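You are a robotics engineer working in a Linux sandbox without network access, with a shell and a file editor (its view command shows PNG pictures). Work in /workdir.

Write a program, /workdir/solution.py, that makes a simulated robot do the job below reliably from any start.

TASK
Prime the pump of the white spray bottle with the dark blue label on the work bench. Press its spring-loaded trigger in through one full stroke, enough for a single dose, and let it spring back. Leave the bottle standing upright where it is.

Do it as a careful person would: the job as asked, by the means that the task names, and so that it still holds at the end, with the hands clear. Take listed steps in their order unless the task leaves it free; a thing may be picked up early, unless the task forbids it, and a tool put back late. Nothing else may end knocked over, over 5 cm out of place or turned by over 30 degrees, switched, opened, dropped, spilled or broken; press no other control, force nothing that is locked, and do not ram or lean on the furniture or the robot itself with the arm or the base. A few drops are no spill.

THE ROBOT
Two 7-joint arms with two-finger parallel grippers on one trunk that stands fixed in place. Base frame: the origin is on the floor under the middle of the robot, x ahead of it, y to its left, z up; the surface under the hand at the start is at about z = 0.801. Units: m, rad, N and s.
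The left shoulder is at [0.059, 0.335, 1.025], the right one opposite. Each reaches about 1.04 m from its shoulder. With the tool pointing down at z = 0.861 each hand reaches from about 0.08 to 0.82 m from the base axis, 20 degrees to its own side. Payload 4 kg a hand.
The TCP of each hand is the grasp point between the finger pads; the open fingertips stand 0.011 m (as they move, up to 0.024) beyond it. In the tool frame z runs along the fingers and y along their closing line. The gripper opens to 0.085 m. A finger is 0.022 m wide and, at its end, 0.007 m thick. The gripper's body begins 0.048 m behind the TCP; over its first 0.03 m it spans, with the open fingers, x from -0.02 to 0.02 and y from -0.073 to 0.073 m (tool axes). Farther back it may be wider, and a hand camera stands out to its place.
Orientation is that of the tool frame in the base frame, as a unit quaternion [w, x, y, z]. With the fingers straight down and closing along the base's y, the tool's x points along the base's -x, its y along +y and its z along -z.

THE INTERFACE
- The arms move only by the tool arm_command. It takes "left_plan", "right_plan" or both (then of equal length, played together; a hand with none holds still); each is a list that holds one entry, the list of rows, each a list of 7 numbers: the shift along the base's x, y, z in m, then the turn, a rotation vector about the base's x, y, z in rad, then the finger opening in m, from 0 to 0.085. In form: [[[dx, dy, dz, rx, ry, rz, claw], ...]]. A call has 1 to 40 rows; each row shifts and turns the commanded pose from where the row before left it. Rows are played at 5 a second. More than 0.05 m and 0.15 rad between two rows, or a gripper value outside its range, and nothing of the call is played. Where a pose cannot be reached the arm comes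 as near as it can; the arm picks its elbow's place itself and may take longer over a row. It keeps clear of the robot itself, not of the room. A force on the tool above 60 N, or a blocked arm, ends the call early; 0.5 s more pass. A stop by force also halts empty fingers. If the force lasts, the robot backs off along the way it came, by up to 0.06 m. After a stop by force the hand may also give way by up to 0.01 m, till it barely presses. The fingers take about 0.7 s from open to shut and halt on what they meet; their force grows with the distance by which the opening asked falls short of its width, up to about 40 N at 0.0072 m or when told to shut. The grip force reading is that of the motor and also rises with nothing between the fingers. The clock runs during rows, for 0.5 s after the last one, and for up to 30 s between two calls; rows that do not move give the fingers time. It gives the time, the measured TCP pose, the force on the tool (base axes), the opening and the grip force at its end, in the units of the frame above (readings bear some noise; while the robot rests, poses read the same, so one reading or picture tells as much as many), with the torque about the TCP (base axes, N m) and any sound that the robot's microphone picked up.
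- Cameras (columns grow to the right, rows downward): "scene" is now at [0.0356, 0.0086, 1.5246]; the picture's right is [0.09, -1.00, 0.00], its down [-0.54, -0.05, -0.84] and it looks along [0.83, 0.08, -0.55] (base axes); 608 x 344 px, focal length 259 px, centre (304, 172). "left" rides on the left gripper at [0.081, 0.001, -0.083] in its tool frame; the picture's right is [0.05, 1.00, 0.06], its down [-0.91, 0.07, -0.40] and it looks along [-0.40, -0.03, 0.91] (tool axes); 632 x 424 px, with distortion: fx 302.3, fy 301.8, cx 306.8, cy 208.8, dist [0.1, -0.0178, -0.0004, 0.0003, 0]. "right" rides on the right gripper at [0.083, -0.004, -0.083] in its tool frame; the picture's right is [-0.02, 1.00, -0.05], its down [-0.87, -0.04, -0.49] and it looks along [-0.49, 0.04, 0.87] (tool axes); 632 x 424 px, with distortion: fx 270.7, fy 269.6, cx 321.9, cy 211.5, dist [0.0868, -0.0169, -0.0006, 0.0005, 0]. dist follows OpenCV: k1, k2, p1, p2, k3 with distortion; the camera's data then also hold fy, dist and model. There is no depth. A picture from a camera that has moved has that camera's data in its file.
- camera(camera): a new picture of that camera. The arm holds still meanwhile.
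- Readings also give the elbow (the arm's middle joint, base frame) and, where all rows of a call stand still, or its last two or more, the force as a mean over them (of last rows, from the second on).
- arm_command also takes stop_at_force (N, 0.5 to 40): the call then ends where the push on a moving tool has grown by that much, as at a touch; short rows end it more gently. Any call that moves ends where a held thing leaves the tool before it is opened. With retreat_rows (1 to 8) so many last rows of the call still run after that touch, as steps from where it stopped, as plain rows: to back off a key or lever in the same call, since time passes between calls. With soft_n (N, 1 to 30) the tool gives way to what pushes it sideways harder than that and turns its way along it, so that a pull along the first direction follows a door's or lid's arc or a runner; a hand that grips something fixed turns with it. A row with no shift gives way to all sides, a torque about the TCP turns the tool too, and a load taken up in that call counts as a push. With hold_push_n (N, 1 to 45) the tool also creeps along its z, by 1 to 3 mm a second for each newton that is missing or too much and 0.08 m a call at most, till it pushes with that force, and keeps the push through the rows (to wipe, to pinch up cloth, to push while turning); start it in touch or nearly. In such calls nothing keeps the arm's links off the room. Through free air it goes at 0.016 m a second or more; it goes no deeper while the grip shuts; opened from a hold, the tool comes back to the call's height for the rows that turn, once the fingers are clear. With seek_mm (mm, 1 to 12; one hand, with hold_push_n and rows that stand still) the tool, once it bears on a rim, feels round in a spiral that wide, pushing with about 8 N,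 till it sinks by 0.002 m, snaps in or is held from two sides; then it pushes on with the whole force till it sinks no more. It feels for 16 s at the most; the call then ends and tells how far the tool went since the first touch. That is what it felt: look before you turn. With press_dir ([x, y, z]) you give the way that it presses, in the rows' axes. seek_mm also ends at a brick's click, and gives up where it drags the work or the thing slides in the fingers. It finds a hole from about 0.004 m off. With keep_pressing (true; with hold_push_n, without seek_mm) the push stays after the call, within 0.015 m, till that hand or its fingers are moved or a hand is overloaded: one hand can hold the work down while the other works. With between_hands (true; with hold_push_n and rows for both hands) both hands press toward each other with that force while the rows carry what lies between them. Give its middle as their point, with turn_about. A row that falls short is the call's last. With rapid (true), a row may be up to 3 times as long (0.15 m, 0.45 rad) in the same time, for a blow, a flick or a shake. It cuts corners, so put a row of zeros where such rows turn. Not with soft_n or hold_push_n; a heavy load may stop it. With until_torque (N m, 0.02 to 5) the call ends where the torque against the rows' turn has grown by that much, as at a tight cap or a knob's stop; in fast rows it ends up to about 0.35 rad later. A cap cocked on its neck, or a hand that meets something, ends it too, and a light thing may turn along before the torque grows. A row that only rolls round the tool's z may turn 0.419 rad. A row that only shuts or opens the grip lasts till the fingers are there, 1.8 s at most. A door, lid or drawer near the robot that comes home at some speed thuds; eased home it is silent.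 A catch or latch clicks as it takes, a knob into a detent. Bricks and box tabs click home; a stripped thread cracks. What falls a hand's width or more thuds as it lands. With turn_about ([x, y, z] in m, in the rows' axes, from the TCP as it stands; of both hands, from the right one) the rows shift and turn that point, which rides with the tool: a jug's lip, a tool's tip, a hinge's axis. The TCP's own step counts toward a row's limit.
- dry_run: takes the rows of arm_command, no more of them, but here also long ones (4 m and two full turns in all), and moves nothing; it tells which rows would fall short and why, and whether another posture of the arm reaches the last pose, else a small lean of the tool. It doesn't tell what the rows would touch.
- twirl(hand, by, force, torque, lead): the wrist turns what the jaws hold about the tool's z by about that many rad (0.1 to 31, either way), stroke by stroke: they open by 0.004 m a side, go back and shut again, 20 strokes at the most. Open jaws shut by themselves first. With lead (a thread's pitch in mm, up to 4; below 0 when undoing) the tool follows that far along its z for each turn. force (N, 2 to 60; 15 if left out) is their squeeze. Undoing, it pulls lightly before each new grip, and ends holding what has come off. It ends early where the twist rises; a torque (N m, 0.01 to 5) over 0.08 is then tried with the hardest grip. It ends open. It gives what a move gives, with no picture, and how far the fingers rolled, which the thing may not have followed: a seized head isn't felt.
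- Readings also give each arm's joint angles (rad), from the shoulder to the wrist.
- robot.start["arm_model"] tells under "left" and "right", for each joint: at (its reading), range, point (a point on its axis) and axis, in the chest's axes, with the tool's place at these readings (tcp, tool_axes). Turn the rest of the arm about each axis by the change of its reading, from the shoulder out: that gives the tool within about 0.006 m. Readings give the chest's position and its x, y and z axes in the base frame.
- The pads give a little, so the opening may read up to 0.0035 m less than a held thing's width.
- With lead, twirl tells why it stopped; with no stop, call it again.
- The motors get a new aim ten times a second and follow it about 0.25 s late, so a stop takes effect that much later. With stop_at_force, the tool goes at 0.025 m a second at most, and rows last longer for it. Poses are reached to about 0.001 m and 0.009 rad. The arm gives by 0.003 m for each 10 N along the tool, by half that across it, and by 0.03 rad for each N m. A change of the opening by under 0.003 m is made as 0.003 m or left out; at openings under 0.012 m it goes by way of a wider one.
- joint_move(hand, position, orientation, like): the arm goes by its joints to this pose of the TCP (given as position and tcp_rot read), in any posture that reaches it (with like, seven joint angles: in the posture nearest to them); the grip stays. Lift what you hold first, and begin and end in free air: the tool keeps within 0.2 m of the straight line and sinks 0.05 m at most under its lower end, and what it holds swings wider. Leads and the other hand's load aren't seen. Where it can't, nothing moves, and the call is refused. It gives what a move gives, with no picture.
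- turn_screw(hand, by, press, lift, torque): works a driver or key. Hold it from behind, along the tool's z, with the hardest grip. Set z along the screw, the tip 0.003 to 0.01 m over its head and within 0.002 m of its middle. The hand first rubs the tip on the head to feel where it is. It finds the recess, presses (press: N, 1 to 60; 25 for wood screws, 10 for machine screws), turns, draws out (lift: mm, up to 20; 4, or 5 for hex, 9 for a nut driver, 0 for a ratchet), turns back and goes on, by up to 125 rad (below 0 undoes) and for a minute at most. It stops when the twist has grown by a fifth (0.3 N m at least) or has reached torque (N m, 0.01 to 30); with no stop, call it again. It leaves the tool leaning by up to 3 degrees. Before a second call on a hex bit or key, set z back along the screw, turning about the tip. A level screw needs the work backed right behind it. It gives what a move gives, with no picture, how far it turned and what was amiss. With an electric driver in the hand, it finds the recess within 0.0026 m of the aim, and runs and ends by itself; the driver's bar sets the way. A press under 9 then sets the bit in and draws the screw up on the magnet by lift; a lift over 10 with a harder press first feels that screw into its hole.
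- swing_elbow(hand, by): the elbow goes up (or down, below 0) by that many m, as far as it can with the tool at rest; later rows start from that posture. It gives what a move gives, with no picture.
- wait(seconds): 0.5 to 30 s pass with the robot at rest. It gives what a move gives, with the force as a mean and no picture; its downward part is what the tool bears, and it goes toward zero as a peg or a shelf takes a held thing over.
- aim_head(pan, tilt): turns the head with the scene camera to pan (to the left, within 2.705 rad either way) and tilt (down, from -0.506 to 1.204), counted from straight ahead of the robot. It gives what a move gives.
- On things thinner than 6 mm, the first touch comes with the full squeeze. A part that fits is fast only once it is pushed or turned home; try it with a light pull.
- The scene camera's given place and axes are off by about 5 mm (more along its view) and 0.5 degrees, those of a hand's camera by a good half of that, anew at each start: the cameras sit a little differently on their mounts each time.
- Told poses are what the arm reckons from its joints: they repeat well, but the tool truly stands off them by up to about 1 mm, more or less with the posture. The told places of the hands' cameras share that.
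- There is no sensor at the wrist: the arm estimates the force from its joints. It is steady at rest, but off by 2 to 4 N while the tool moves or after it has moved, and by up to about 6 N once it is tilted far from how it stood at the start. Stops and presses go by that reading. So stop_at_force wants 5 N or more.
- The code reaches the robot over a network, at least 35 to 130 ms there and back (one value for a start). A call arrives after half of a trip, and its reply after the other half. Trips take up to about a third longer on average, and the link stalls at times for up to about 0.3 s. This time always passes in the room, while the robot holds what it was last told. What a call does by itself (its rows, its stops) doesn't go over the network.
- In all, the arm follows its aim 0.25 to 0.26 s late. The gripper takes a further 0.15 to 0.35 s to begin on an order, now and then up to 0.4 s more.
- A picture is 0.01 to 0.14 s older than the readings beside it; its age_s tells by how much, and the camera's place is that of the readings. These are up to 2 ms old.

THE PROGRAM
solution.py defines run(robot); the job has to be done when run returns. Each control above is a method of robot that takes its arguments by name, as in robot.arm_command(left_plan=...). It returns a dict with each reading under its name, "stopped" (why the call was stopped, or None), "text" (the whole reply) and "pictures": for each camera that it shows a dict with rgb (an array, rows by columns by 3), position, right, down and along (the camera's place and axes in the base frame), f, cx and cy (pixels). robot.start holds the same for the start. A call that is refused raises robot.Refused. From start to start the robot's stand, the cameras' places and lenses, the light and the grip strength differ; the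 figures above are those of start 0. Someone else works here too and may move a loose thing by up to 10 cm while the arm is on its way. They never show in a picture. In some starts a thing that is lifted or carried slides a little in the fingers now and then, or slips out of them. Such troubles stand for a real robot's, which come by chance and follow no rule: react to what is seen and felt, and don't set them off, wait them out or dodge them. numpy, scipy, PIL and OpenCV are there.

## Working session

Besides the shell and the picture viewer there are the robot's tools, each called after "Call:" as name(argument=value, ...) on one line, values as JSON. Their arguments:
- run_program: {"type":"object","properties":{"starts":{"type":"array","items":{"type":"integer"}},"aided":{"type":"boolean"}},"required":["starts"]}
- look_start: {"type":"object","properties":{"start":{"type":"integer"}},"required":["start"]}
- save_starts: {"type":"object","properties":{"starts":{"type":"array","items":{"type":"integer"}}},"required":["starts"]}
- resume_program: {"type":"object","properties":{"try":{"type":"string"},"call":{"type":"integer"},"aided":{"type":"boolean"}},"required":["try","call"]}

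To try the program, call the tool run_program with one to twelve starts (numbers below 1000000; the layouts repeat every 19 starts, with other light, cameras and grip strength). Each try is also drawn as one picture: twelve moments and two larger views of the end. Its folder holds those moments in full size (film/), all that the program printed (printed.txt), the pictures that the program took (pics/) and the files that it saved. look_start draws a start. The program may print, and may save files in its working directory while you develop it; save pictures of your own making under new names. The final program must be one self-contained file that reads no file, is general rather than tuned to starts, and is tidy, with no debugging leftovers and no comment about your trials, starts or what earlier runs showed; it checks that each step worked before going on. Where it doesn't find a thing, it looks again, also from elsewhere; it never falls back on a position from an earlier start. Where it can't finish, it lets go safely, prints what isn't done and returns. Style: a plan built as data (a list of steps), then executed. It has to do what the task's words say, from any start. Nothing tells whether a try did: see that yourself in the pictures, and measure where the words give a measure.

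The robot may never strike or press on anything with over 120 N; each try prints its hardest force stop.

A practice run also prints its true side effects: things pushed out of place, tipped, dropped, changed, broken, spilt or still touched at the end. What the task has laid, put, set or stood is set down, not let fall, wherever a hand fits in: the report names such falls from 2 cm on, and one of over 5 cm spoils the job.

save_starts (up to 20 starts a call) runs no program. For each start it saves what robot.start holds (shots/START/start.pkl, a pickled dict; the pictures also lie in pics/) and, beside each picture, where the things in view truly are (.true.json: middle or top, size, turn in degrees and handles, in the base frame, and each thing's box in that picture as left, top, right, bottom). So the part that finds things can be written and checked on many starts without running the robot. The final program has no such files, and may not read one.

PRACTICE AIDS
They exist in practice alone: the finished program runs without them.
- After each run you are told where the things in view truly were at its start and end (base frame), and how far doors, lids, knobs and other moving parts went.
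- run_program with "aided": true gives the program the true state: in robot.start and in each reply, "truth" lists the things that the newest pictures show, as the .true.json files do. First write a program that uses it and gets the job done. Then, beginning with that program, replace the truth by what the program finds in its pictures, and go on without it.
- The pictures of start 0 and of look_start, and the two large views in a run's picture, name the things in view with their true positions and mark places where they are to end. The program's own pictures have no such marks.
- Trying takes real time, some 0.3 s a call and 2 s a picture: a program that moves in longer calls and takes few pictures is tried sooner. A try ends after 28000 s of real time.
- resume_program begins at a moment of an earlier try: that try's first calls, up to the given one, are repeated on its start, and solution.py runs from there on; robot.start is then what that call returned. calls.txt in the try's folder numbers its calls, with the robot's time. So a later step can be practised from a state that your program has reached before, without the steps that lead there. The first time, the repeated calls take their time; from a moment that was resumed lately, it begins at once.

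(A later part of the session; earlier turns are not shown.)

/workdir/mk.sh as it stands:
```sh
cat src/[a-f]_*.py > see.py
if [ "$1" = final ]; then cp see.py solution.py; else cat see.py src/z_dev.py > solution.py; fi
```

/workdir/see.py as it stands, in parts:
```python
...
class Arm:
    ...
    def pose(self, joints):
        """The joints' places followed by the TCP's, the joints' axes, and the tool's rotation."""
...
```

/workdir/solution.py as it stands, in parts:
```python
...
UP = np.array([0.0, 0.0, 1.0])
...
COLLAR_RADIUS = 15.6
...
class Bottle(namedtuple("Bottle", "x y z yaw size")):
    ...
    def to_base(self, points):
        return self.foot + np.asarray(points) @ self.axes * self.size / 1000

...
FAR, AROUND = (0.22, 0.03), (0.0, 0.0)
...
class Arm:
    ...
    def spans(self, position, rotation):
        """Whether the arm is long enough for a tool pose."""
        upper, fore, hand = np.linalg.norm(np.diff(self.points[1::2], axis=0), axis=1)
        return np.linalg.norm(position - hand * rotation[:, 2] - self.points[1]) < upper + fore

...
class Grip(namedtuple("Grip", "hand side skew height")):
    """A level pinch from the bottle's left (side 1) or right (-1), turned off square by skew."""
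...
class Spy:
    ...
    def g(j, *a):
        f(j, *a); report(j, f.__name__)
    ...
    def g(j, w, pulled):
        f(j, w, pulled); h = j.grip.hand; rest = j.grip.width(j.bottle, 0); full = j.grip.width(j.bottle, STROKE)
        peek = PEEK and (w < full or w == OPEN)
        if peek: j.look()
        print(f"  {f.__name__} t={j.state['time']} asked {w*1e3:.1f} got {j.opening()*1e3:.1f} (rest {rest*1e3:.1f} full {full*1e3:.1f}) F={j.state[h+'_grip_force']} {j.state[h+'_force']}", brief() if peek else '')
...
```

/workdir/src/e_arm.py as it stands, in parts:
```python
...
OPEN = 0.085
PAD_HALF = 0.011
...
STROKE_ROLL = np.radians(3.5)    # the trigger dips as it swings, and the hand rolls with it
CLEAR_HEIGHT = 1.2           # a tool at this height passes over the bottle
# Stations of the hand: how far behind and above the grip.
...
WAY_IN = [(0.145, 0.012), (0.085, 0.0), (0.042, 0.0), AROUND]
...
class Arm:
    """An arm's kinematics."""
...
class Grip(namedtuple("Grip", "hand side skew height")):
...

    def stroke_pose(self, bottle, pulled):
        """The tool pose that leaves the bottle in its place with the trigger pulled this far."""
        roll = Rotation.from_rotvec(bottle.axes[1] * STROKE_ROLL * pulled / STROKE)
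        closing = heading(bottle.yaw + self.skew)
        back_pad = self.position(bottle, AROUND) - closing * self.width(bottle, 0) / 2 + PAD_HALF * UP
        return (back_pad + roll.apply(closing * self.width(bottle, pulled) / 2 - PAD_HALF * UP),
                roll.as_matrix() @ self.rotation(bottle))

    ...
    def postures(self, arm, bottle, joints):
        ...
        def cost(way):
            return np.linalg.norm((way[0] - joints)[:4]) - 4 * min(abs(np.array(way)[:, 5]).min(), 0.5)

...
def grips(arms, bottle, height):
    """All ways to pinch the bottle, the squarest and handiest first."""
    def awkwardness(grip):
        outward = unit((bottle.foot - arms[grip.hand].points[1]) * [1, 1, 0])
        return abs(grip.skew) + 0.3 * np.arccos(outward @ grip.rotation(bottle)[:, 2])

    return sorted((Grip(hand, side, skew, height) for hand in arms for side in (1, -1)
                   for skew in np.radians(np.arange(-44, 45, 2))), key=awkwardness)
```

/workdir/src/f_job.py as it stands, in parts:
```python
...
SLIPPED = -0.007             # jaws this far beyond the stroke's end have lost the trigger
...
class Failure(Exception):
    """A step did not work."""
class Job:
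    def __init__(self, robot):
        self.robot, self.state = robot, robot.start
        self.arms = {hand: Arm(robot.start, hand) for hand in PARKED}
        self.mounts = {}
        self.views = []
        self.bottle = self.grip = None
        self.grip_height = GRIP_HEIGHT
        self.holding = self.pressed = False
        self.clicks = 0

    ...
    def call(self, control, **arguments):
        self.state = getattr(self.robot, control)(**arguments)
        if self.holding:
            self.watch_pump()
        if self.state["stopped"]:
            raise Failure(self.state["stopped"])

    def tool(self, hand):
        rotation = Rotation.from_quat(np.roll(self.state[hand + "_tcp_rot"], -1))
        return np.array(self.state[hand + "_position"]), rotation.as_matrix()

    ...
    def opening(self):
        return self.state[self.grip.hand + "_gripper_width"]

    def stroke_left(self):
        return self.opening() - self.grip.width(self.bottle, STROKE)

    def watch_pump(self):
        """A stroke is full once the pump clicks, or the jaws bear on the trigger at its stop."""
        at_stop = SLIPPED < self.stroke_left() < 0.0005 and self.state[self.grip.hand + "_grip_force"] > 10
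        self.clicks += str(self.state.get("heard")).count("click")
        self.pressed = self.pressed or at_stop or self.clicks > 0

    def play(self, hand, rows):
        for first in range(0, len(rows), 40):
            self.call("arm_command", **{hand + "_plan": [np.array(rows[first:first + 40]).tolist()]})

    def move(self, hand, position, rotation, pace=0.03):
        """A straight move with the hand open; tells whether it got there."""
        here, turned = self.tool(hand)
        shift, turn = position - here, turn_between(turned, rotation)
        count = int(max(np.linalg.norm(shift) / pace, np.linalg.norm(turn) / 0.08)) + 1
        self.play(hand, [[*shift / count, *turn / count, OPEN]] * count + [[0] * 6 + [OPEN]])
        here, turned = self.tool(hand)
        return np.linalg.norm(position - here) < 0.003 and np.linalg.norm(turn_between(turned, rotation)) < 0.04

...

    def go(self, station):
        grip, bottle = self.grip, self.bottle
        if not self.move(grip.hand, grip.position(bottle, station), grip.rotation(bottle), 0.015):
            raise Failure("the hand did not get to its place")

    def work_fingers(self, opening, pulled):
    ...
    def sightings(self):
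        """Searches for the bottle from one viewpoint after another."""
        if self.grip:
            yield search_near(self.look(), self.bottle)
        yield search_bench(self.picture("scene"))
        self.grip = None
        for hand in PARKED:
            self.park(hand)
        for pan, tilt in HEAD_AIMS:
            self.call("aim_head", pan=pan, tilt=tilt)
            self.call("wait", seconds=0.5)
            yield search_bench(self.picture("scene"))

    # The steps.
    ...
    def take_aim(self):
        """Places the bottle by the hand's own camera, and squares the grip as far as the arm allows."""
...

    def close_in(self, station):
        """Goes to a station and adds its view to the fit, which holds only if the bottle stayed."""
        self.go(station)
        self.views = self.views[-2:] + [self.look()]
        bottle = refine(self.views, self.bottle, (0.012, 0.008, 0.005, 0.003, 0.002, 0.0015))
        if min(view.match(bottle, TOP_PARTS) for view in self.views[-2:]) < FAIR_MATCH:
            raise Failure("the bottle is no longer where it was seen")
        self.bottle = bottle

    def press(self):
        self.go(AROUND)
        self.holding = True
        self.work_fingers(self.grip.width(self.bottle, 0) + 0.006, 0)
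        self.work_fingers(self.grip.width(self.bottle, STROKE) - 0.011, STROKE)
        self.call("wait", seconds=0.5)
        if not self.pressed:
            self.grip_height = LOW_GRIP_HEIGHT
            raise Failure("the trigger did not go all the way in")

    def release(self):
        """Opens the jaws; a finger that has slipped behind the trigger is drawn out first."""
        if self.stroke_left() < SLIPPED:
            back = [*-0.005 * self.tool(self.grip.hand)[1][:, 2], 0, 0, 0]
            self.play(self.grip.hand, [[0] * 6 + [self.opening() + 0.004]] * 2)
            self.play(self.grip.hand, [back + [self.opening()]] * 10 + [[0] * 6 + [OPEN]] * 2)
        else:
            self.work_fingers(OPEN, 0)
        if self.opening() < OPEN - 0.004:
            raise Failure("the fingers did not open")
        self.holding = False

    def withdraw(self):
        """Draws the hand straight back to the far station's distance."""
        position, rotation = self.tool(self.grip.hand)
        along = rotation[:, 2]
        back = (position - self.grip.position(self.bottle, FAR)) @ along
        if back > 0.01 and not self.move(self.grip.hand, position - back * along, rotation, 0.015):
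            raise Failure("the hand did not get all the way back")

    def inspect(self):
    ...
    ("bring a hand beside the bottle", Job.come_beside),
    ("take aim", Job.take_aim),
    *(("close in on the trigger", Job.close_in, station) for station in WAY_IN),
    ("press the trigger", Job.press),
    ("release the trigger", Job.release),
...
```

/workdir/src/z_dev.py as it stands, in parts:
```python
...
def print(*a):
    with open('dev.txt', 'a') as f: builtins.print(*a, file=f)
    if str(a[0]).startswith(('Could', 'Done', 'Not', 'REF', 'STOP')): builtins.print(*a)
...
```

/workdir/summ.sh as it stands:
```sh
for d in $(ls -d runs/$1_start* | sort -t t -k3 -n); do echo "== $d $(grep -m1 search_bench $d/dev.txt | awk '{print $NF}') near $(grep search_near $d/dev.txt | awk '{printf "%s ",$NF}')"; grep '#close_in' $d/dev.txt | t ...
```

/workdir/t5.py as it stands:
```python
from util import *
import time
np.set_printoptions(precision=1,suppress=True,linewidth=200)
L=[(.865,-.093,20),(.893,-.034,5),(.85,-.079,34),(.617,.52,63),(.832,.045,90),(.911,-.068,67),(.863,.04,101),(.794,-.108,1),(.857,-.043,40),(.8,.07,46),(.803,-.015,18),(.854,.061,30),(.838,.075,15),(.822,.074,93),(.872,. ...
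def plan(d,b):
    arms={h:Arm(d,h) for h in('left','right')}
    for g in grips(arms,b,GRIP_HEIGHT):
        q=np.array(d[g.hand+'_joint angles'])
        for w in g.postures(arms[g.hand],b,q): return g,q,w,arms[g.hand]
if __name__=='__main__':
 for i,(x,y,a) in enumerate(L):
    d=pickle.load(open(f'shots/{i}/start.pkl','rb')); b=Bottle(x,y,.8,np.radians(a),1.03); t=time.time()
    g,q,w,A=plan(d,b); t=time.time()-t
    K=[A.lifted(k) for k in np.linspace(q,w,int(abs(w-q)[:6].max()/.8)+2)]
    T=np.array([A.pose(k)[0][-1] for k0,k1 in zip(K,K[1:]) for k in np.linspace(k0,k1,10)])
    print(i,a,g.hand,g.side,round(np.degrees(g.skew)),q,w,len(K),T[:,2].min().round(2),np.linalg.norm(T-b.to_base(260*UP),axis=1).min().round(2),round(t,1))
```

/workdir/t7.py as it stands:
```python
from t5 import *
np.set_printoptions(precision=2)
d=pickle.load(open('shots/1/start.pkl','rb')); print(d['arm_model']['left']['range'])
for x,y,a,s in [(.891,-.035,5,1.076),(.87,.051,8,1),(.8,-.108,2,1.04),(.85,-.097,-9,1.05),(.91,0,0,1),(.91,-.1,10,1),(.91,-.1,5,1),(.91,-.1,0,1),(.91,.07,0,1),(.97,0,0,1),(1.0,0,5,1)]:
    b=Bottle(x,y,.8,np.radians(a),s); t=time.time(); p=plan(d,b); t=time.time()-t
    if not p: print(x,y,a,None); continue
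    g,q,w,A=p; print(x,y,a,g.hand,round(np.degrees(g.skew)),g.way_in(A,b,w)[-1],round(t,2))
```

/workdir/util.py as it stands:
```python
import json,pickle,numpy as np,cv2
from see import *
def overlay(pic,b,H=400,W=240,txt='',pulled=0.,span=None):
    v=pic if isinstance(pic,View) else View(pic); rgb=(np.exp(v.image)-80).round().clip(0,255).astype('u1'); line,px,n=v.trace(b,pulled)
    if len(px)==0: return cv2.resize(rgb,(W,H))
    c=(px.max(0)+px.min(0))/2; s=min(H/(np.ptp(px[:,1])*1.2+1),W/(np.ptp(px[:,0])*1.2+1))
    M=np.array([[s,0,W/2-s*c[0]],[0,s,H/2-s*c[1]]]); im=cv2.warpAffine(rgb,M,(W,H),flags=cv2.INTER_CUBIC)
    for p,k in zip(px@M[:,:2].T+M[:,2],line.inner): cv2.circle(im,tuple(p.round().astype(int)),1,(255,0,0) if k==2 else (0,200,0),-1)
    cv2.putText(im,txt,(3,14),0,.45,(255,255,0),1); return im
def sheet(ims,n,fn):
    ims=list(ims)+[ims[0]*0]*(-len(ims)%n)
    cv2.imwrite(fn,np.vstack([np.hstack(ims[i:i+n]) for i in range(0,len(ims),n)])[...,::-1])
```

```bash
cd /workdir && python3 - <<'EOF'
p='src/e_arm.py'; s=open(p).read()
s=s.replace('np.arange(-44, 45, 2)','np.arange(-48, 49, 2)')
s=s.replace('''CLEAR_HEIGHT = 1.2 ''','''MOST_SKEW = np.radians(23)   # a pinch further off square slides off the trigger
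COLLAR_SKEW = np.radians(36)     # this far off square, the pads take the collar clear of the trigger
MOST_TURN = np.radians(22)   # by which the bottle may be turned on its spot
CLEAR_HEIGHT = 1.2 ''')
s=s.replace('''    def stroke_pose(''','''    def collar_pose(self, bottle):
        """The tool pose for holding the collar alone, in the fingertips."""
        rotation = self.rotation(bottle)
        return bottle.to_base(self.height * UP) - PAD_HALF * UP - 0.013 * rotation[:, 2], rotation

    def stroke_pose(''')
open(p,'w').write(s)

p='src/f_job.py'; s=open(p).read()
s=s.replace("self.holding = self.pressed = False","self.turned = self.holding = self.pressed = False")
s=s.replace('''pace=0.03):
        """A straight move with the hand open; tells whether it got there."""''','''pace=0.03, opening=OPEN):
        """A straight move; tells whether it got there."""''')
s=s.replace("*turn / count, OPEN]] * count + [[0] * 6 + [OPEN]])","*turn / count, opening]] * count + [[0] * 6 + [opening]])")
s=s.replace('''    def go(self, station):
        grip, bottle = self.grip, self.bottle
        if not self.move(grip.hand, grip.position(bottle, station), grip.rotation(bottle), 0.015):
            raise Failure("the hand did not get to its place")
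''','''    def reach(self, position, rotation, opening=OPEN):
        if not self.move(self.grip.hand, position, rotation, 0.015, opening):
            raise Failure("the hand did not get to its place")

    def go(self, station):
        self.reach(self.grip.position(self.bottle, station), self.grip.rotation(self.bottle))

    def set_fingers(self, opening):
        self.play(self.grip.hand, [[0] * 6 + [opening]] * 3)
''')
s=s.replace('''    def close_in(self, station):''','''    def square_up(self):
        """Turns the bottle a little by its collar, if the arm reaches no pinch square enough to hold."""
        way, skew = np.sign(self.grip.skew), abs(self.grip.skew)
        if skew <= MOST_SKEW or self.turned:
            return
        self.grip = self.grip._replace(skew=way * max(skew, COLLAR_SKEW))
        for station in WAY_IN[:-1]:
            self.close_in(station)
        self.reach(*self.grip.collar_pose(self.bottle))
        across = 2 * COLLAR_RADIUS * self.bottle.size / 1000
        self.holding = True
        self.set_fingers(across + 0.008)
        self.set_fingers(across - 0.005)
        if self.grip_force() < 5 or abs(self.opening() - across) > 0.004:
            raise Failure("the jaws do not hold the collar")
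        self.turned = True
        self.bottle = self.bottle._replace(yaw=self.bottle.yaw + way * min(skew - MOST_SKEW / 2, MOST_TURN))
        self.reach(*self.grip.collar_pose(self.bottle), across - 0.005)
        self.release()
        self.withdraw()
        self.take_aim()

    def close_in(self, station):''')
s=s.replace('''    def stroke_left(self):''','''    def grip_force(self):
        return self.state[self.grip.hand + "_grip_force"]

    def stroke_left(self):''').replace('0.0005 and self.state[self.grip.hand + "_grip_force"] > 10','0.0005 and self.grip_force() > 10')
s=s.replace('''        """Opens the jaws; a finger that has slipped behind the trigger is drawn out first."""
        if self.stroke_left() < SLIPPED:
            back = [*-0.005 * self.tool(self.grip.hand)[1][:, 2], 0, 0, 0]
            self.play(self.grip.hand, [[0] * 6 + [self.opening() + 0.004]] * 2)
            self.play(self.grip.hand, [back + [self.opening()]] * 10 + [[0] * 6 + [OPEN]] * 2)
''','''        """Opens the jaws; a finger that lies between trigger and collar is drawn out first."""
        if self.stroke_left() < SLIPPED:
            position, rotation = self.tool(self.grip.hand)
            loose = self.opening() + 0.008
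            self.set_fingers(loose)
            self.reach(position - 0.04 * rotation[:, 2], rotation, loose)
            self.set_fingers(OPEN)
''')
s=s.replace('''        if back > 0.01 and not self.move(self.grip.hand, position - back * along, rotation, 0.015):
            raise Failure("the hand did not get all the way back")
''','''        if back > 0.01:
            self.reach(position - back * along, rotation)
''')
s=s.replace('''    ("take aim", Job.take_aim),
''','''    ("take aim", Job.take_aim),
    ("square the bottle to the hand", Job.square_up),
''')
s=s.replace('''        self.call("wait", seconds=0.5)
        if not self.pressed:
            self.grip''','''        if not self.pressed:
            self.call("wait", seconds=1)
        if not self.pressed:
            self.grip''')
open(p,'w').write(s)
EOF
sh mk.sh && cat >> solution.py <<'EOF'
_spans = Arm.spans
Arm.spans = lambda s, p, r: _spans(s, p + [0.07, 0, 0], r)
EOF
python3 -c "import solution"
```

```text
(no output)
```

Call:
run_program(starts=[20,33,34], aided=true)

```text
start 20: the program ran to its end; ended at 47 s after 29 calls; force stops 0; side effects: none; picture: runs/023_start20/film.png
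truly, at the start (base frame, m): 
truly, at the end (base frame, m): spray bottle trigger middle [0.923, -0.029, 1.043], turned to -0.0 degrees (shut 0.0, open 20.0); spray bottle middle [0.885, -0.032, 0.949], turned -176.0 degrees; expired card middle [1.012, -0.009, 0.809], turned -173.0 degrees; expired card middle [0.971, -0.101, 0.809], turned -130.0 degrees; expired card middle [1.111, 0.045, 0.809], turned -143.0 degrees; alkaline cell middle [0.473, -0.575, 0.815], turned -47.0 degrees; alkaline cell middle [0.499, -0.55, 0.815], turned -47.0 degrees; badge picture middle [0.912, -0.166, 0.809], turned -148.0 degrees; ink pad middle [0.302, -0.6, 0.814], turned -137.0 degrees; expired card middle [1.164, 0.141, 0.809], turned -99.0 degrees; rechargeable cell middle [0.525, -0.526, 0.815], turned -47.0 degrees; rechargeable cell middle [0.552, -0.501, 0.815], turned -47.0 degrees; badge picture middle [0.867, -0.201, 0.809], turned -132.0 degrees; rechargeable cell middle [0.578, -0.476, 0.815], turned -47.0 degrees; cell test key middle [0.577, -0.601, 0.831], slid to -0.0 (shut 0.0, open 0.003); mobile phone middle [0.44, -0.689, 0.812], turned -131.0 degrees
truly, parts that move: cell test key slides from 0 (shut) to 3 (open) mm: -0 at the start, -0 to -0 on the way, -0 at the end; spray bottle trigger turns from 0 (shut) to 20 (open) degrees: -0 at the start, -0 to 20 on the way, -0 at the end
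REFUSED joint_move it found no way there; nothing moved [-0.4   0.79 -0.56  1.55  1.17 -0.99 -0.39]
Done: the trigger went through one stroke and sprang back, and the bottle stands.

start 33: the program ran to its end; ended at 48 s after 29 calls; force stops 0; side effects: none; picture: runs/023_start33/film.png
truly, at the start (base frame, m): blunt pencil middle [0.7, -0.223, 0.795], turned -144.0 degrees; rechargeable cell middle [0.596, -0.42, 0.799], turned -43.0 degrees; rechargeable cell middle [0.571, -0.446, 0.799], turned -43.0 degrees; rechargeable cell middle [0.547, -0.473, 0.799], turned -43.0 degrees; card in a pouch middle [0.687, -0.363, 0.792], turned -43.0 degrees; alkaline cell middle [0.522, -0.499, 0.799], turned -43.0 degrees; blunt pencil middle [0.765, -0.235, 0.795], turned -135.0 degrees
truly, at the end (base frame, m): spray bottle trigger middle [0.906, 0.058, 1.008], turned to -0.0 degrees (shut 0.0, open 20.0); spray bottle middle [0.872, 0.052, 0.921], turned -171.0 degrees; expired card middle [1.039, 0.146, 0.792], turned 175.0 degrees; expired card middle [1.005, 0.067, 0.792], turned -94.0 degrees; expired card middle [1.13, 0.234, 0.792], turned 178.0 degrees; expired card middle [0.935, -0.038, 0.792], turned -120.0 degrees; ink pad middle [0.329, -0.563, 0.798], turned -133.0 degrees; alkaline cell middle [0.498, -0.525, 0.799], turned -43.0 degrees; badge picture middle [0.892, -0.103, 0.792], turned -133.0 degrees; alkaline cell middle [0.522, -0.499, 0.799], turned -43.0 degrees; paid stamp middle [0.254, -0.643, 0.831], turned -133.0 degrees; rechargeable cell middle [0.547, -0.473, 0.799], turned -43.0 degrees; card divider middle [1.064, -0.043, 0.792], turned -131.0 degrees; jar zero key middle [1.245, 0.265, 0.908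], slid to -0.0 (shut 0.0, open 0.003); mobile phone middle [0.473, -0.642, 0.796], turned -127.0 degrees; rechargeable cell middle [0.571, -0.446, 0.799], turned -43.0 degrees
truly, parts that move: cell test key slides from 0 (shut) to 3 (open) mm: -0 at the start, -0 to -0 on the way, -0 at the end; spray bottle trigger turns from 0 (shut) to 20 (open) degrees: -0 at the start, -0 to 20 on the way, -0 at the end; jar zero key slides from 0 (shut) to 3 (open) mm: -0 at the start, -0 to -0 on the way, -0 at the end
REFUSED joint_move it found no way there; nothing moved [-0.54  0.85 -0.5   1.38  1.48 -1.16 -0.64]
Done: the trigger went through one stroke and sprang back, and the bottle stands.

start 34: the program ran to its end; ended at 41 s after 29 calls; force stops 0; side effects: none; picture: runs/023_start34/film.png
truly, at the start (base frame, m): blunt pencil middle [0.686, -0.374, 0.801], turned -143.0 degrees; rechargeable cell middle [0.553, -0.534, 0.804], turned -49.0 degrees; rechargeable cell middle [0.526, -0.558, 0.804], turned -49.0 degrees; card in a pouch middle [0.65, -0.488, 0.798], turned -49.0 degrees; rechargeable cell middle [0.499, -0.582, 0.804], turned -49.0 degrees; blunt pencil middle [0.756, -0.36, 0.801], turned -137.0 degrees; alkaline cell middle [0.472, -0.605, 0.804], turned -49.0 degrees; blunt pencil middle [0.776, -0.374, 0.801], turned -139.0 degrees; cell test key middle [0.548, -0.659, 0.821], slid to -0.0 (shut 0.0, open 0.003)
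truly, at the end (base frame, m): spray bottle trigger middle [0.895, -0.103, 1.027], turned to -0.0 degrees (shut 0.0, open 20.0); blunt pencil middle [0.756, -0.36, 0.801], turned -137.0 degrees; blunt pencil middle [0.776, -0.374, 0.801], turned -139.0 degrees; badge picture middle [0.866, -0.283, 0.798], turned -162.0 degrees; badge shell middle [0.896, -0.332, 0.799], turned -84.0 degrees; badge picture middle [0.87, -0.234, 0.798], turned -154.0 degrees; card in a pouch middle [0.84, -0.402, 0.798], turned -49.0 degrees; blunt pencil middle [0.686, -0.374, 0.801], turned -143.0 degrees; spray bottle middle [0.859, -0.097, 0.935], turned 171.0 degrees; expired card middle [0.936, -0.198, 0.798], turned -101.0 degrees; badge shell middle [0.998, -0.257, 0.799], turned -90.0 degrees; card in a pouch middle [0.65, -0.488, 0.798], turned -49.0 degrees; laminator middle [0.888, -0.555, 0.833], turned 131.0 degrees; sharpener crank middle [1.092, -0.364, 0.87], turned to 0.0 degrees (shut 0.0, open 360.0); rear laminator roller middle [0.862, -0.578, 0.827], turned to -0.0 degrees (shut 0.0, open 360.0); expired card middle [1.014, -0.087, 0.798], turned -140.0 degrees
truly, parts that move: cell test key slides from 0 (shut) to 3 (open) mm: -0 at the start, -0 to -0 on the way, -0 at the end; sharpener crank turns from 0 (shut) to 360 (open) degrees: 0 at the start, 0 to 0 on the way, 0 at the end; spray bottle trigger turns from 0 (shut) to 20 (open) degrees: -0 at the start, -0 to 20 on the way, -0 at the end; shavings drawer slides from 0 (shut) to 56 (open) mm: -0 at the start, -0 to -0 on the way, -0 at the end; rear laminator roller turns from 0 (shut) to 360 (open) degrees: -0 at the start, -0 to -0 on the way, -0 at the end
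REFUSED joint_move it found no way there; nothing moved [-0.87  1.28 -1.42  1.16 -0.55  0.82  1.87]
REFUSED joint_move it found no way there; nothing moved [-0.87  1.28 -1.42  1.16 -0.55  0.82  1.87]
Done: the trigger went through one stroke and sprang back, and the bottle stands.
```

```bash
cd /workdir && sh summ.sh 022; grep -h -E '#take_aim|#square' runs/022*/dev.txt | cut -c1-150
```

```text
ls: cannot access 'runs/022_start*': No such file or directory
grep: runs/022*/dev.txt: No such file or directory
```

```bash
cd /workdir && sh summ.sh 023 | grep -v REF; grep -h -E '#come|#take_aim' runs/023*/dev.txt | cut -c1-150
```

```text
== runs/023_start20 0.53 near 0.8 0.77 
 5.9 1.073 m=[0.84, 0.85, 0.79] err=[-0.4  0.  -0. ] 0.7 left 1 18 q=[ 0.1  1.4 -0.3  0.4  1.7 -1.  -1.3]
  39.1 asked 70.0 got 70.6 (rest 64.0 full 52.4) F=0.1 [-1.0, 1.6, -0.1] 
# heard click
  40.9 asked 41.4 got 51.1 (rest 64.0 full 52.4) F=36.5 [0.6, 1.3, -0.7] (20.0, [0.922, -0.04, 1.068], [0.89, -0.037, 0.95], 179.0, 1, [0.807, 1.092])
  42.9 asked 85.0 got 85.0 (rest 64.0 full 52.4) F=0.0 [-1.6, -0.1, -1.4] (-0.0, [0.919, -0.029, 1.067], [0.885, -0.032, 0.949], -176.0, 0, [0.808, 1.09])
== runs/023_start33 0.68 near 0.8 0.81 
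 7.6 1.001 m=[0.73, 0.78, 0.72] err=[ 1.8 -0.8  0.6] 0.2 left 1 12 q=[-0.1  1.5 -0.3  0.4  1.7 -1.2 -1.2]
  38.1 asked 66.4 got 66.5 (rest 60.4 full 49.3) F=0.1 [2.0, 0.5, -0.4] 
# heard click
  41.2 asked 38.3 got 47.3 (rest 60.4 full 49.3) F=38.4 [2.1, 0.0, 0.3] (20.0, [0.905, 0.049, 1.031], [0.875, 0.049, 0.922], -175.0, 1, [0.791, 1.053])
  43.8 asked 85.0 got 85.1 (rest 60.4 full 49.3) F=0.1 [1.7, 1.1, 0.3] (-0.0, [0.902, 0.057, 1.03], [0.872, 0.052, 0.921], -171.0, 0, [0.792, 1.051])
== runs/023_start34 0.55 near 0.81 0.82 
 351.2 1.053 m=[0.91, 0.9, 0.88] err=[-0.2 -0.3  0.8] -0.1 right -1 -10 q=[-0.2  1.6 -1.2  0.4 -0.4  1.1  1.7]
  33.0 asked 69.6 got 70.5 (rest 63.6 full 51.8) F=0.0 [-1.2, -0.2, 0.2] 
# heard click
  34.8 asked 40.8 got 51.2 (rest 63.6 full 51.8) F=37.9 [-0.9, -1.9, 2.1] (20.0, [0.898, -0.098, 1.051], [0.865, -0.096, 0.935], 174.0, 1, [0.797, 1.074])
  36.8 asked 85.0 got 85.3 (rest 63.6 full 51.8) F=0.0 [-2.5, -1.0, 0.6] (-0.0, [0.891, -0.102, 1.05], [0.859, -0.097, 0.935], 171.0, 0, [0.797, 1.072])
#come_beside t=26.4 b=[ 0.8915 -0.0372  0.8031] 4.2 1.087 m=[] left 1 36 q=[-0.4  0.9 -0.5  1.6  1.2 -0.9 -0.4]
#take_aim t=26.4 b=[ 0.8856 -0.0349  0.8056] 5.6 1.088 m=[0.83] err=[ 1.8 -1.4 -0.6] 0.4 left 1 18 q=[-0.4  0.9 -0.5  1.6  1.2 -0.9 -0.4]
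#come_beside t=25.8 b=[0.8761 0.0459 0.8008] 7.0 0.991 m=[] left 1 28 q=[-0.5  1.  -0.4  1.5  1.5 -1.1 -0.6]
#take_aim t=25.8 b=[0.8677 0.0604 0.7995] 8.2 0.970 m=[0.78] err=[-3.1 10.1  2.1] 0.7 left 1 12 q=[-0.5  1.  -0.4  1.5  1.5 -1.1 -0.6]
#come_beside t=20.2 b=[ 0.8473 -0.0931  0.802 ] -12.0 1.046 m=[] right -1 -16 q=[-0.9  1.4 -1.3  1.2 -0.5  0.8  1.9]
#take_aim t=20.2 b=[ 0.8589 -0.1012  0.8031] 351.4 1.040 m=[0.91] err=[-2.6 -4.4  2.4] 0.1 right -1 -10 q=[-0.9  1.4 -1.3  1.2 -0.5  0.8  1.9]
```

```bash
cd /workdir && sh mk.sh && cat >> solution.py <<'EOF'
_way = Grip.way_in
Grip.way_in = lambda g, arm, b, q: _way(g, arm, b, q) if arm.spans(g.position(b, AROUND) + [0.09, 0, 0], g.rotation(b)) else []
EOF
python3 -c "import solution"
```

```text
(no output)
```

Call:
run_program(starts=[39,52,53], aided=true)

```text
start 39: the program ran to its end; ended at 68 s after 45 calls; force stops 0; side effects: none; picture: runs/024_start39/film.png
truly, at the start (base frame, m): blunt pencil middle [0.745, -0.231, 0.812], turned -166.0 degrees
truly, at the end (base frame, m): spray bottle trigger middle [0.917, -0.019, 1.043], turned to -0.0 degrees (shut 0.0, open 20.0); spray bottle middle [0.883, -0.036, 0.949], turned -154.0 degrees; expired card middle [1.012, -0.009, 0.809], turned -173.0 degrees; expired card middle [0.971, -0.101, 0.809], turned -130.0 degrees; badge picture middle [0.912, -0.166, 0.809], turned -148.0 degrees; alkaline cell middle [0.473, -0.575, 0.815], turned -47.0 degrees; alkaline cell middle [0.499, -0.55, 0.815], turned -47.0 degrees; ink pad middle [0.302, -0.6, 0.814], turned -137.0 degrees; rechargeable cell middle [0.525, -0.526, 0.815], turned -47.0 degrees; badge picture middle [0.867, -0.201, 0.809], turned -132.0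 degrees; blunt pencil middle [0.745, -0.231, 0.812], turned -166.0 degrees; rechargeable cell middle [0.552, -0.501, 0.815], turned -47.0 degrees; expired card middle [1.111, 0.045, 0.809], turned -143.0 degrees; rechargeable cell middle [0.578, -0.476, 0.815], turned -47.0 degrees; cell test key middle [0.577, -0.601, 0.831], slid to -0.0 (shut 0.0, open 0.003); mobile phone middle [0.44, -0.689, 0.812], turned -131.0 degrees
truly, parts that move: cell test key slides from 0 (shut) to 3 (open) mm: -0 at the start, -0 to -0 on the way, -0 at the end; spray bottle trigger turns from 0 (shut) to 20 (open) degrees: -0 at the start, -0 to 20 on the way, -0 at the end
REFUSED joint_move it found no way there; nothing moved [-0.31  0.73 -0.53  1.72  0.86 -1.01 -0.15]
REFUSED joint_move it found no way there; nothing moved [-0.31  0.73 -0.53  1.72  0.86 -1.01 -0.15]
Done: the trigger went through one stroke and sprang back, and the bottle stands.

start 52: the program ran to its end; ended at 62 s after 44 calls; force stops 0; side effects: none; picture: runs/024_start52/film.png
truly, at the start (base frame, m): rechargeable cell middle [0.596, -0.42, 0.799], turned -43.0 degrees; blunt pencil middle [0.7, -0.223, 0.795], turned -144.0 degrees; rechargeable cell middle [0.571, -0.446, 0.799], turned -43.0 degrees; rechargeable cell middle [0.547, -0.473, 0.799], turned -43.0 degrees
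truly, at the end (base frame, m): spray bottle trigger middle [0.901, 0.063, 1.008], turned to -0.0 degrees (shut 0.0, open 20.0); spray bottle middle [0.869, 0.048, 0.921], turned -155.0 degrees; expired card middle [1.039, 0.146, 0.792], turned 175.0 degrees; expired card middle [1.005, 0.067, 0.792], turned -94.0 degrees; expired card middle [0.935, -0.038, 0.792], turned -120.0 degrees; ink pad middle [0.329, -0.563, 0.798], turned -133.0 degrees; badge picture middle [0.892, -0.103, 0.792], turned -133.0 degrees; alkaline cell middle [0.498, -0.525, 0.799], turned -43.0 degrees; expired card middle [1.13, 0.234, 0.792], turned 178.0 degrees; alkaline cell middle [0.522, -0.499, 0.799], turned -43.0 degrees; paid stamp middle [0.254, -0.643, 0.831], turned -133.0 degrees; rechargeable cell middle [0.547, -0.473, 0.799], turned -43.0 degrees; mobile phone middle [0.473, -0.642, 0.796], turned -127.0 degrees; rechargeable cell middle [0.571, -0.446, 0.799], turned -43.0 degrees
truly, parts that move: spray bottle trigger turns from 0 (shut) to 20 (open) degrees: -0 at the start, -0 to 20 on the way, -0 at the end
REFUSED joint_move it found no way there; nothing moved [-0.9   1.32 -1.54  1.4  -0.58  0.53  2.  ]
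REFUSED joint_move it found no way there; nothing moved [-0.9   1.32 -1.54  1.4  -0.58  0.53  2.  ]
Done: the trigger went through one stroke and sprang back, and the bottle stands.

start 53: the program ran to its end; ended at 69 s after 44 calls; force stops 0; side effects: none; picture: runs/024_start53/film.png
truly, at the start (base frame, m): blunt pencil middle [0.686, -0.374, 0.801], turned -143.0 degrees; rechargeable cell middle [0.553, -0.534, 0.804], turned -49.0 degrees; card in a pouch middle [0.65, -0.488, 0.798], turned -49.0 degrees; blunt pencil middle [0.756, -0.36, 0.801], turned -137.0 degrees; rechargeable cell middle [0.526, -0.558, 0.804], turned -49.0 degrees; rechargeable cell middle [0.499, -0.582, 0.804], turned -49.0 degrees; blunt pencil middle [0.776, -0.374, 0.801], turned -139.0 degrees; alkaline cell middle [0.472, -0.605, 0.804], turned -49.0 degrees
truly, at the end (base frame, m): spray bottle trigger middle [0.899, -0.111, 1.027], turned to -0.0 degrees (shut 0.0, open 20.0); blunt pencil middle [0.756, -0.36, 0.801], turned -137.0 degrees; blunt pencil middle [0.776, -0.374, 0.801], turned -139.0 degrees; blunt pencil middle [0.686, -0.374, 0.801], turned -143.0 degrees; badge picture middle [0.866, -0.283, 0.798], turned -162.0 degrees; badge picture middle [0.87, -0.234, 0.798], turned -154.0 degrees; spray bottle middle [0.864, -0.098, 0.935], turned 160.0 degrees; card in a pouch middle [0.84, -0.402, 0.798], turned -49.0 degrees; expired card middle [0.936, -0.198, 0.798], turned -101.0 degrees; card in a pouch middle [0.65, -0.488, 0.798], turned -49.0 degrees; laminator middle [0.888, -0.555, 0.833], turned 131.0 degrees; sharpener crank middle [1.092, -0.364, 0.87], turned to 0.0 degrees (shut 0.0, open 360.0); expired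 card middle [1.014, -0.087, 0.798], turned -140.0 degrees; rechargeable cell middle [0.526, -0.558, 0.804], turned -49.0 degrees; card divider middle [1.103, -0.201, 0.798], turned -146.0 degrees; pencil sharpener middle [1.153, -0.353, 0.865], turned -170.0 degrees
truly, parts that move: spray bottle trigger turns from 0 (shut) to 20 (open) degrees: -0 at the start, -0 to 20 on the way, -0 at the end; sharpener crank turns from 0 (shut) to 360 (open) degrees: 0 at the start, 0 to 0 on the way, 0 at the end; shavings drawer slides from 0 (shut) to 56 (open) mm: -0 at the start, -0 to -0 on the way, -0 at the end
REFUSED joint_move it found no way there; nothing moved [-0.63  0.83 -0.47  1.38  1.55 -1.24 -0.7 ]
Done: the trigger went through one stroke and sprang back, and the bottle stands.
```

```bash
cd /workdir && sh summ.sh 024 | grep -v REF; grep -h -E '#take_aim|#square' runs/024*/dev.txt | cut -c1-150
```

```text
== runs/024_start39 0.66 near 0.86 0.85 0.8 
 27.3 1.082 m=[0.8, 0.8, 0.71] err=[ 0.7 -0.6 -0.4] 0.4 left 1 16 q=[ 0.1  1.2 -0.4  1.   1.  -0.7 -0.5]
  58.5 asked 70.8 got 70.9 (rest 64.8 full 53.0) F=0.2 [-0.8, 2.3, 0.8] 
# heard click
  61.0 asked 42.0 got 52.4 (rest 64.8 full 53.0) F=38.8 [0.5, 1.5, 1.3] (20.0, [0.921, -0.024, 1.067], [0.889, -0.036, 0.949], -158.0, 0, [0.808, 1.09])
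  63.6 asked 85.0 got 85.1 (rest 64.8 full 53.0) F=0.1 [-0.9, 0.7, 2.2] (-0.0, [0.913, -0.021, 1.067], [0.883, -0.036, 0.949], -154.0, 0, [0.808, 1.09])
== runs/024_start52 0.53 near 0.77 0.77 0.77 
 24.0 0.985 m=[0.75, 0.8, 0.78] err=[-1.  -0.4  0. ] -0.2 left 1 12 q=[-0.4  1.6 -1.5  1.  -0.3  0.3  1.9]
  54.3 asked 65.4 got 65.2 (rest 59.4 full 48.5) F=0.0 [-1.5, 1.4, 0.6] 
# heard click
  56.0 asked 37.5 got 48.0 (rest 59.4 full 48.5) F=39.3 [-1.1, 2.0, -0.2] (20.0, [0.904, 0.059, 1.031], [0.875, 0.049, 0.922], -158.0, 1, [0.791, 1.052])
  57.9 asked 85.0 got 85.3 (rest 59.4 full 48.5) F=0.0 [-0.8, 1.1, 1.7] (-0.0, [0.897, 0.061, 1.03], [0.869, 0.048, 0.921], -155.0, 0, [0.792, 1.051])
== runs/024_start53 0.6 near 0.83 0.77 0.84 
 338.4 1.053 m=[0.92, 0.9, 0.88] err=[-0.8 -0.1 -0. ] -1.2 right -1 -12 q=[-0.2  1.2 -0.4  1.   1.5 -0.9 -0.8]
  59.6 asked 69.5 got 69.0 (rest 63.5 full 51.8) F=0.1 [-3.5, -1.7, 3.4] 
# heard click
  62.1 asked 40.8 got 50.7 (rest 63.5 full 51.8) F=36.7 [-3.7, -2.3, 3.1] (20.0, [0.899, -0.101, 1.051], [0.867, -0.094, 0.935], 164.0, 1, [0.797, 1.074])
  64.0 asked 85.0 got 85.0 (rest 63.5 full 51.8) F=0.1 [-3.3, -1.9, 2.6] (-0.0, [0.895, -0.11, 1.05], [0.864, -0.098, 0.935], 160.0, 0, [0.797, 1.073])
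#take_aim t=24.4 b=[ 0.8848 -0.0354  0.8057] 5.3 1.090 m=[0.87] err=[ 1.1 -2.  -0.1] 0.1 left 1 38 q=[-0.3  0.9 -0.5  1.8  0.9 -0.9 -0.1]
#square_up t=46.8 b=[ 0.8842 -0.0357  0.806 ] 26.7 1.086 m=[0.83] err=[ 0.7 -0.4 -0.6] -0.1 left 1 16 q=[ 0.2  0.8 -0.3  2.1  0.  -1.3  0.2]
#take_aim t=20.8 b=[0.8649 0.0558 0.7996] 7.5 0.971 m=[0.82] err=[-5.9  5.   2.3] 0.0 left 1 28 q=[-0.9  1.4 -1.3  1.5 -0.6  0.5  2.1]
#square_up t=42.6 b=[0.8623 0.0521 0.7992] 23.6 0.969 m=[0.78] err=[-8.9  2.2  1.6] -0.6 left 1 12 q=[-0.7  1.9 -1.7  2.1 -0.  -0.9  1.9]
#take_aim t=26.3 b=[ 0.8581 -0.1006  0.8027] 349.9 1.034 m=[0.9] err=[-3.8 -4.6  0.5] -1.4 right -1 -24 q=[-0.6  1.  -0.4  1.5  1.6 -1.2 -0.7]
#square_up t=47.6 b=[ 0.8552 -0.0995  0.8029] 338.8 1.032 m=[0.84] err=[-7.5 -4.   0.3] -0.8 right -1 -12 q=[-0.4  0.9 -0.4  2.1  0.7 -1.2  0.1]
```

```bash
cd /workdir && cat > t8.py <<'EOF'
from util import *
import glob,re,sys
d=pickle.load(open('shots/1/start.pkl','rb')); A={h:Arm(d,h) for h in ('left','right')}
for f in sorted(sum((glob.glob(f'runs/{r}_*/dev.txt') for r in sys.argv[1:]),[])):
    E=[]
    for l in open(f):
        m=re.search(r'(left|right) -?1 -?\d+ q=\[(.*)\]',l)
        if m: q=np.array(m[2].split(),float); E.append((A[m[1]].pose(q)[0][3],q))
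    print(f[5:-8],[round(e[2],2) for e,_ in E],min(E,key=lambda e:e[0][2])[0].round(2)[:2], 'q6',[q[5] for _,q in E][::3])
EOF
python3 t8.py 010 023 024 | sed 's/np.float64//g; s/[()]//g' | cut -c1-200
```

```text
010_start1 [1.21, 1.21, 1.21, 1.18, 1.14, 1.14, 1.14, 1.14, 1.21, 1.21] [0.46 0.3 ] q6 [-1.5, -1.3, -1.1, -1.5]
010_start12 [1.06, 1.06, 1.06, 1.06, 1.06, 1.06, 1.06, 1.06, 1.06, 1.06] [0.4  0.57] q6 [1.4, 1.1, 1.0, 1.4]
010_start15 [1.06, 1.06, 1.06, 1.06, 1.06, 1.06, 1.06, 1.06, 1.06, 1.06] [ 0.4  -0.57] q6 [1.4, 1.0, 1.0, 1.2]
010_start18 [1.29, 1.29, 1.29, 1.25, 1.22, 1.22, 1.22, 1.22, 1.29, 1.29] [ 0.42 -0.22] q6 [-1.6, -1.3, -1.1, -1.7]
010_start2 [1.29, 1.29, 1.25, 1.22, 1.18, 1.18, 1.18, 1.18, 1.25, 1.25] [0.45 0.34] q6 [-1.0, -0.8, -0.7, -1.0]
010_start3 [1.32, 1.32, 1.29, 1.29, 1.29, 1.29, 1.29, 1.29, 1.29, 1.29] [0.17 0.64] q6 [-1.9, -1.6, -1.5, -1.8]
010_start5 [1.29, 1.29, 1.25, 1.25, 1.22, 1.18, 1.18, 1.18, 1.29, 1.29] [0.44 0.22] q6 [-1.2, -1.0, -0.7, -1.3]
010_start6 [1.32, 1.32, 1.29, 1.25, 1.22, 1.22, 1.22, 1.22, 1.29, 1.29] [ 0.41 -0.19] q6 [-1.5, -1.2, -1.0, -1.5]
010_start7 [1.18, 1.18, 1.14, 1.14, 1.1, 1.1, 1.1, 1.1, 1.14, 1.14] [0.47 0.34] q6 [-1.4, -1.2, -1.1, -1.4]
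010_start9 [1.26, 1.26, 1.22, 1.18, 1.18, 1.18, 1.22, 1.22, 1.22, 1.18, 1.18, 1.18, 1.22, 1.22, 1.22, 1.18, 1.18, 1.18, 1.22, 1.22, 1.22, 1.18, 1.18, 1.18, 1.14, 1.18, 1.22, 1.22] [0.43 0.49] q6 [-0.7
023_start20 [1.29, 1.29, 1.29, 1.18, 1.14, 1.14, 1.1, 1.1, 1.1, 1.18, 1.18] [0.47 0.29] q6 [-0.9, -1.1, -1.0, -1.2]
023_start33 [1.25, 1.25, 1.25, 1.14, 1.14, 1.1, 1.06, 1.1, 1.06, 1.14, 1.14] [0.48 0.38] q6 [-1.1, -1.3, -1.2, -1.4]
023_start34 [1.1, 1.1, 1.1, 1.06, 1.06, 1.06, 1.02, 1.06, 1.06, 1.06, 1.06] [ 0.47 -0.42] q6 [0.8, 1.2, 1.1, 1.3]
024_start39 [1.29, 1.29, 1.32, 1.25, 1.25, 1.22, 1.18, 1.18, 1.18, 1.29, 1.29] [0.45 0.3 ] q6 [-0.9, -0.9, -0.7, -1.1]
024_start52 [1.1, 1.1, 0.89, 1.02, 1.02, 1.02, 1.02, 1.02, 1.02, 1.02, 1.02] [0.36 0.6 ] q6 [0.5, 0.3, 0.3, 0.3]
024_start53 [1.25, 1.25, 1.29, 1.22, 1.22, 1.18, 1.18, 1.18, 1.18, 1.22, 1.22] [ 0.43 -0.45] q6 [-1.2, -1.1, -0.9, -1.2]
```

```bash
cd /workdir && sh mk.sh && python3 t5.py | cut -d']' -f1,2 > /tmp/a.txt; sed -i 's/\[:, 5\]).min(), 0.5)/[:, 5]).min(), 0.75)/' src/e_arm.py && sh mk.sh && python3 t5.py | cut -d']' -f1,2 > /tmp/b.txt; diff /tmp/a.txt /tmp/b.txt; python3 t7.py | tail -11; sed -E 's/\[[^]]*\] //' /tmp/b.txt
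```

```text
2c2
< 1 5 left 1 20 [-0.5  0.4 -1.3  1.5  0.4  1.5  2.4] [-0.6  1.4 -1.3  1.  -0.5  0.8  1.9
---
> 1 5 left 1 20 [-0.5  0.4 -1.3  1.5  0.4  1.5  2.4] [-0.4  1.2 -0.4  1.1  1.7 -1.1 -1. 
0.891 -0.035 5 left 20 [ 0.05  1.43 -0.36  0.39  1.77 -0.96 -1.28] 0.07
0.87 0.051 8 left 12 [-0.17  1.56 -1.19  0.4  -0.44  1.02  1.73] 0.07
0.8 -0.108 2 left 6 [ 0.12  1.47 -0.4   0.34  1.89 -1.18 -1.34] 0.03
0.85 -0.097 -9 right -8 [-0.25  1.54 -1.19  0.43 -0.42  1.13  1.71] 0.07
0.91 0 0 left 28 [ 0.02  1.46 -0.34  0.38  1.74 -0.95 -1.27] 0.11
0.91 -0.1 10 left 22 [ 0.17  1.45 -0.35  0.41  1.63 -0.74 -1.17] 0.06
0.91 -0.1 5 left 26 [ 0.18  1.47 -0.34  0.35  1.67 -0.76 -1.23] 0.03
0.91 -0.1 0 left 32 [ 0.18  1.45 -0.35  0.4   1.64 -0.74 -1.18] 0.1
0.91 0.07 0 right -30 [ 0.13  1.46 -0.34  0.38  1.68 -0.82 -1.23] 0.1
0.97 0 0 left 44 [ 0.09  1.44 -0.33  0.43  1.51 -0.63 -1.08] 0.14
1.0 0 5 None
0 20 left 1 0 [-0.3  1.2 -0.4  1.   1.8 -1.2 -1. 
1 5 left 1 20 [-0.4  1.2 -0.4  1.1  1.7 -1.1 -1. 
2 34 left 1 0 [-0.4  1.  -0.5  1.6  1.3 -1.  -0.4
3 63 left 1 0 [-1.2  0.8  0.3  1.8  1.7 -1.9 -0.4
4 90 left 1 0 [ 0.4  0.8 -0.6  2.1 -0.8 -1.7  0.5
5 67 left 1 0 [ 0.1  0.8 -0.4  2.  -0.  -1.2  0.3
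6 101 right 1 0 [ 0.4  0.8 -0.5  2.  -0.6 -1.5  0.5
7 1 left 1 6 [-0.2  1.3 -0.4  0.7  1.9 -1.4 -1.2
8 40 left 1 0 [-0.4  0.9 -0.5  1.8  1.1 -1.  -0.3
9 46 left 1 0 [ 2.2 -1.   2.2  2.1  1.2 -0.8  0. 
10 18 left 1 0 [-0.5  1.1 -0.4  1.2  1.8 -1.3 -0.9
11 30 left 1 0 [-0.6  1.  -0.4  1.3  1.7 -1.2 -0.8
12 15 left 1 0 [-0.6  1.5 -1.2  0.6 -0.4  1.4  1.7
13 93 left 1 0 [ 0.4  0.8 -0.6  2.2 -0.8 -1.7  0.5
14 8 left 1 12 [-0.6  1.5 -1.2  0.7 -0.4  1.1  1.7
15 -9 right -1 -8 [-0.6  1.5 -1.2  0.5 -0.4  1.4  1.7
16 40 left 1 0 [-0.6  0.9 -0.4  1.8  1.3 -1.1 -0.4
17 41 left 1 0 [-0.5  0.9 -0.4  1.8  1.3 -1.1 -0.4
18 88 right 1 0 [ 0.4  0.8 -0.5  2.  -0.7 -1.6  0.5
```

```bash
cd /workdir && sh mk.sh && cat >> solution.py <<'EOF'
CASES = {18: (0, (0.09, 0.04)), 63: (2, (-0.03, -0.09)), 69: (4, (0.02, 0.02)), 101: (5, (0.0, 0.06)), 30: (0, (0.05, -0.086))}
DONE = []
def _dist(i, f):
    def g(j, *a):
        f(j, *a)
        k, d = CASES[min(CASES, key=lambda y: abs(y - np.degrees(j.bottle.yaw)))]
        if k == i and not DONE:
            DONE.append(1); print('Could test: displaced after', i, d)
            j.bottle = j.bottle._replace(x=j.bottle.x + d[0], y=j.bottle.y + d[1])
            for v in j.views: v.eye = v.eye + [*d, 0]
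    return g
PLAN = [(n, _dist(i, f), *a) for i, (n, f, *a) in enumerate(PLAN)]
EOF
python3 -c "import solution"
```

```text
(no output)
```

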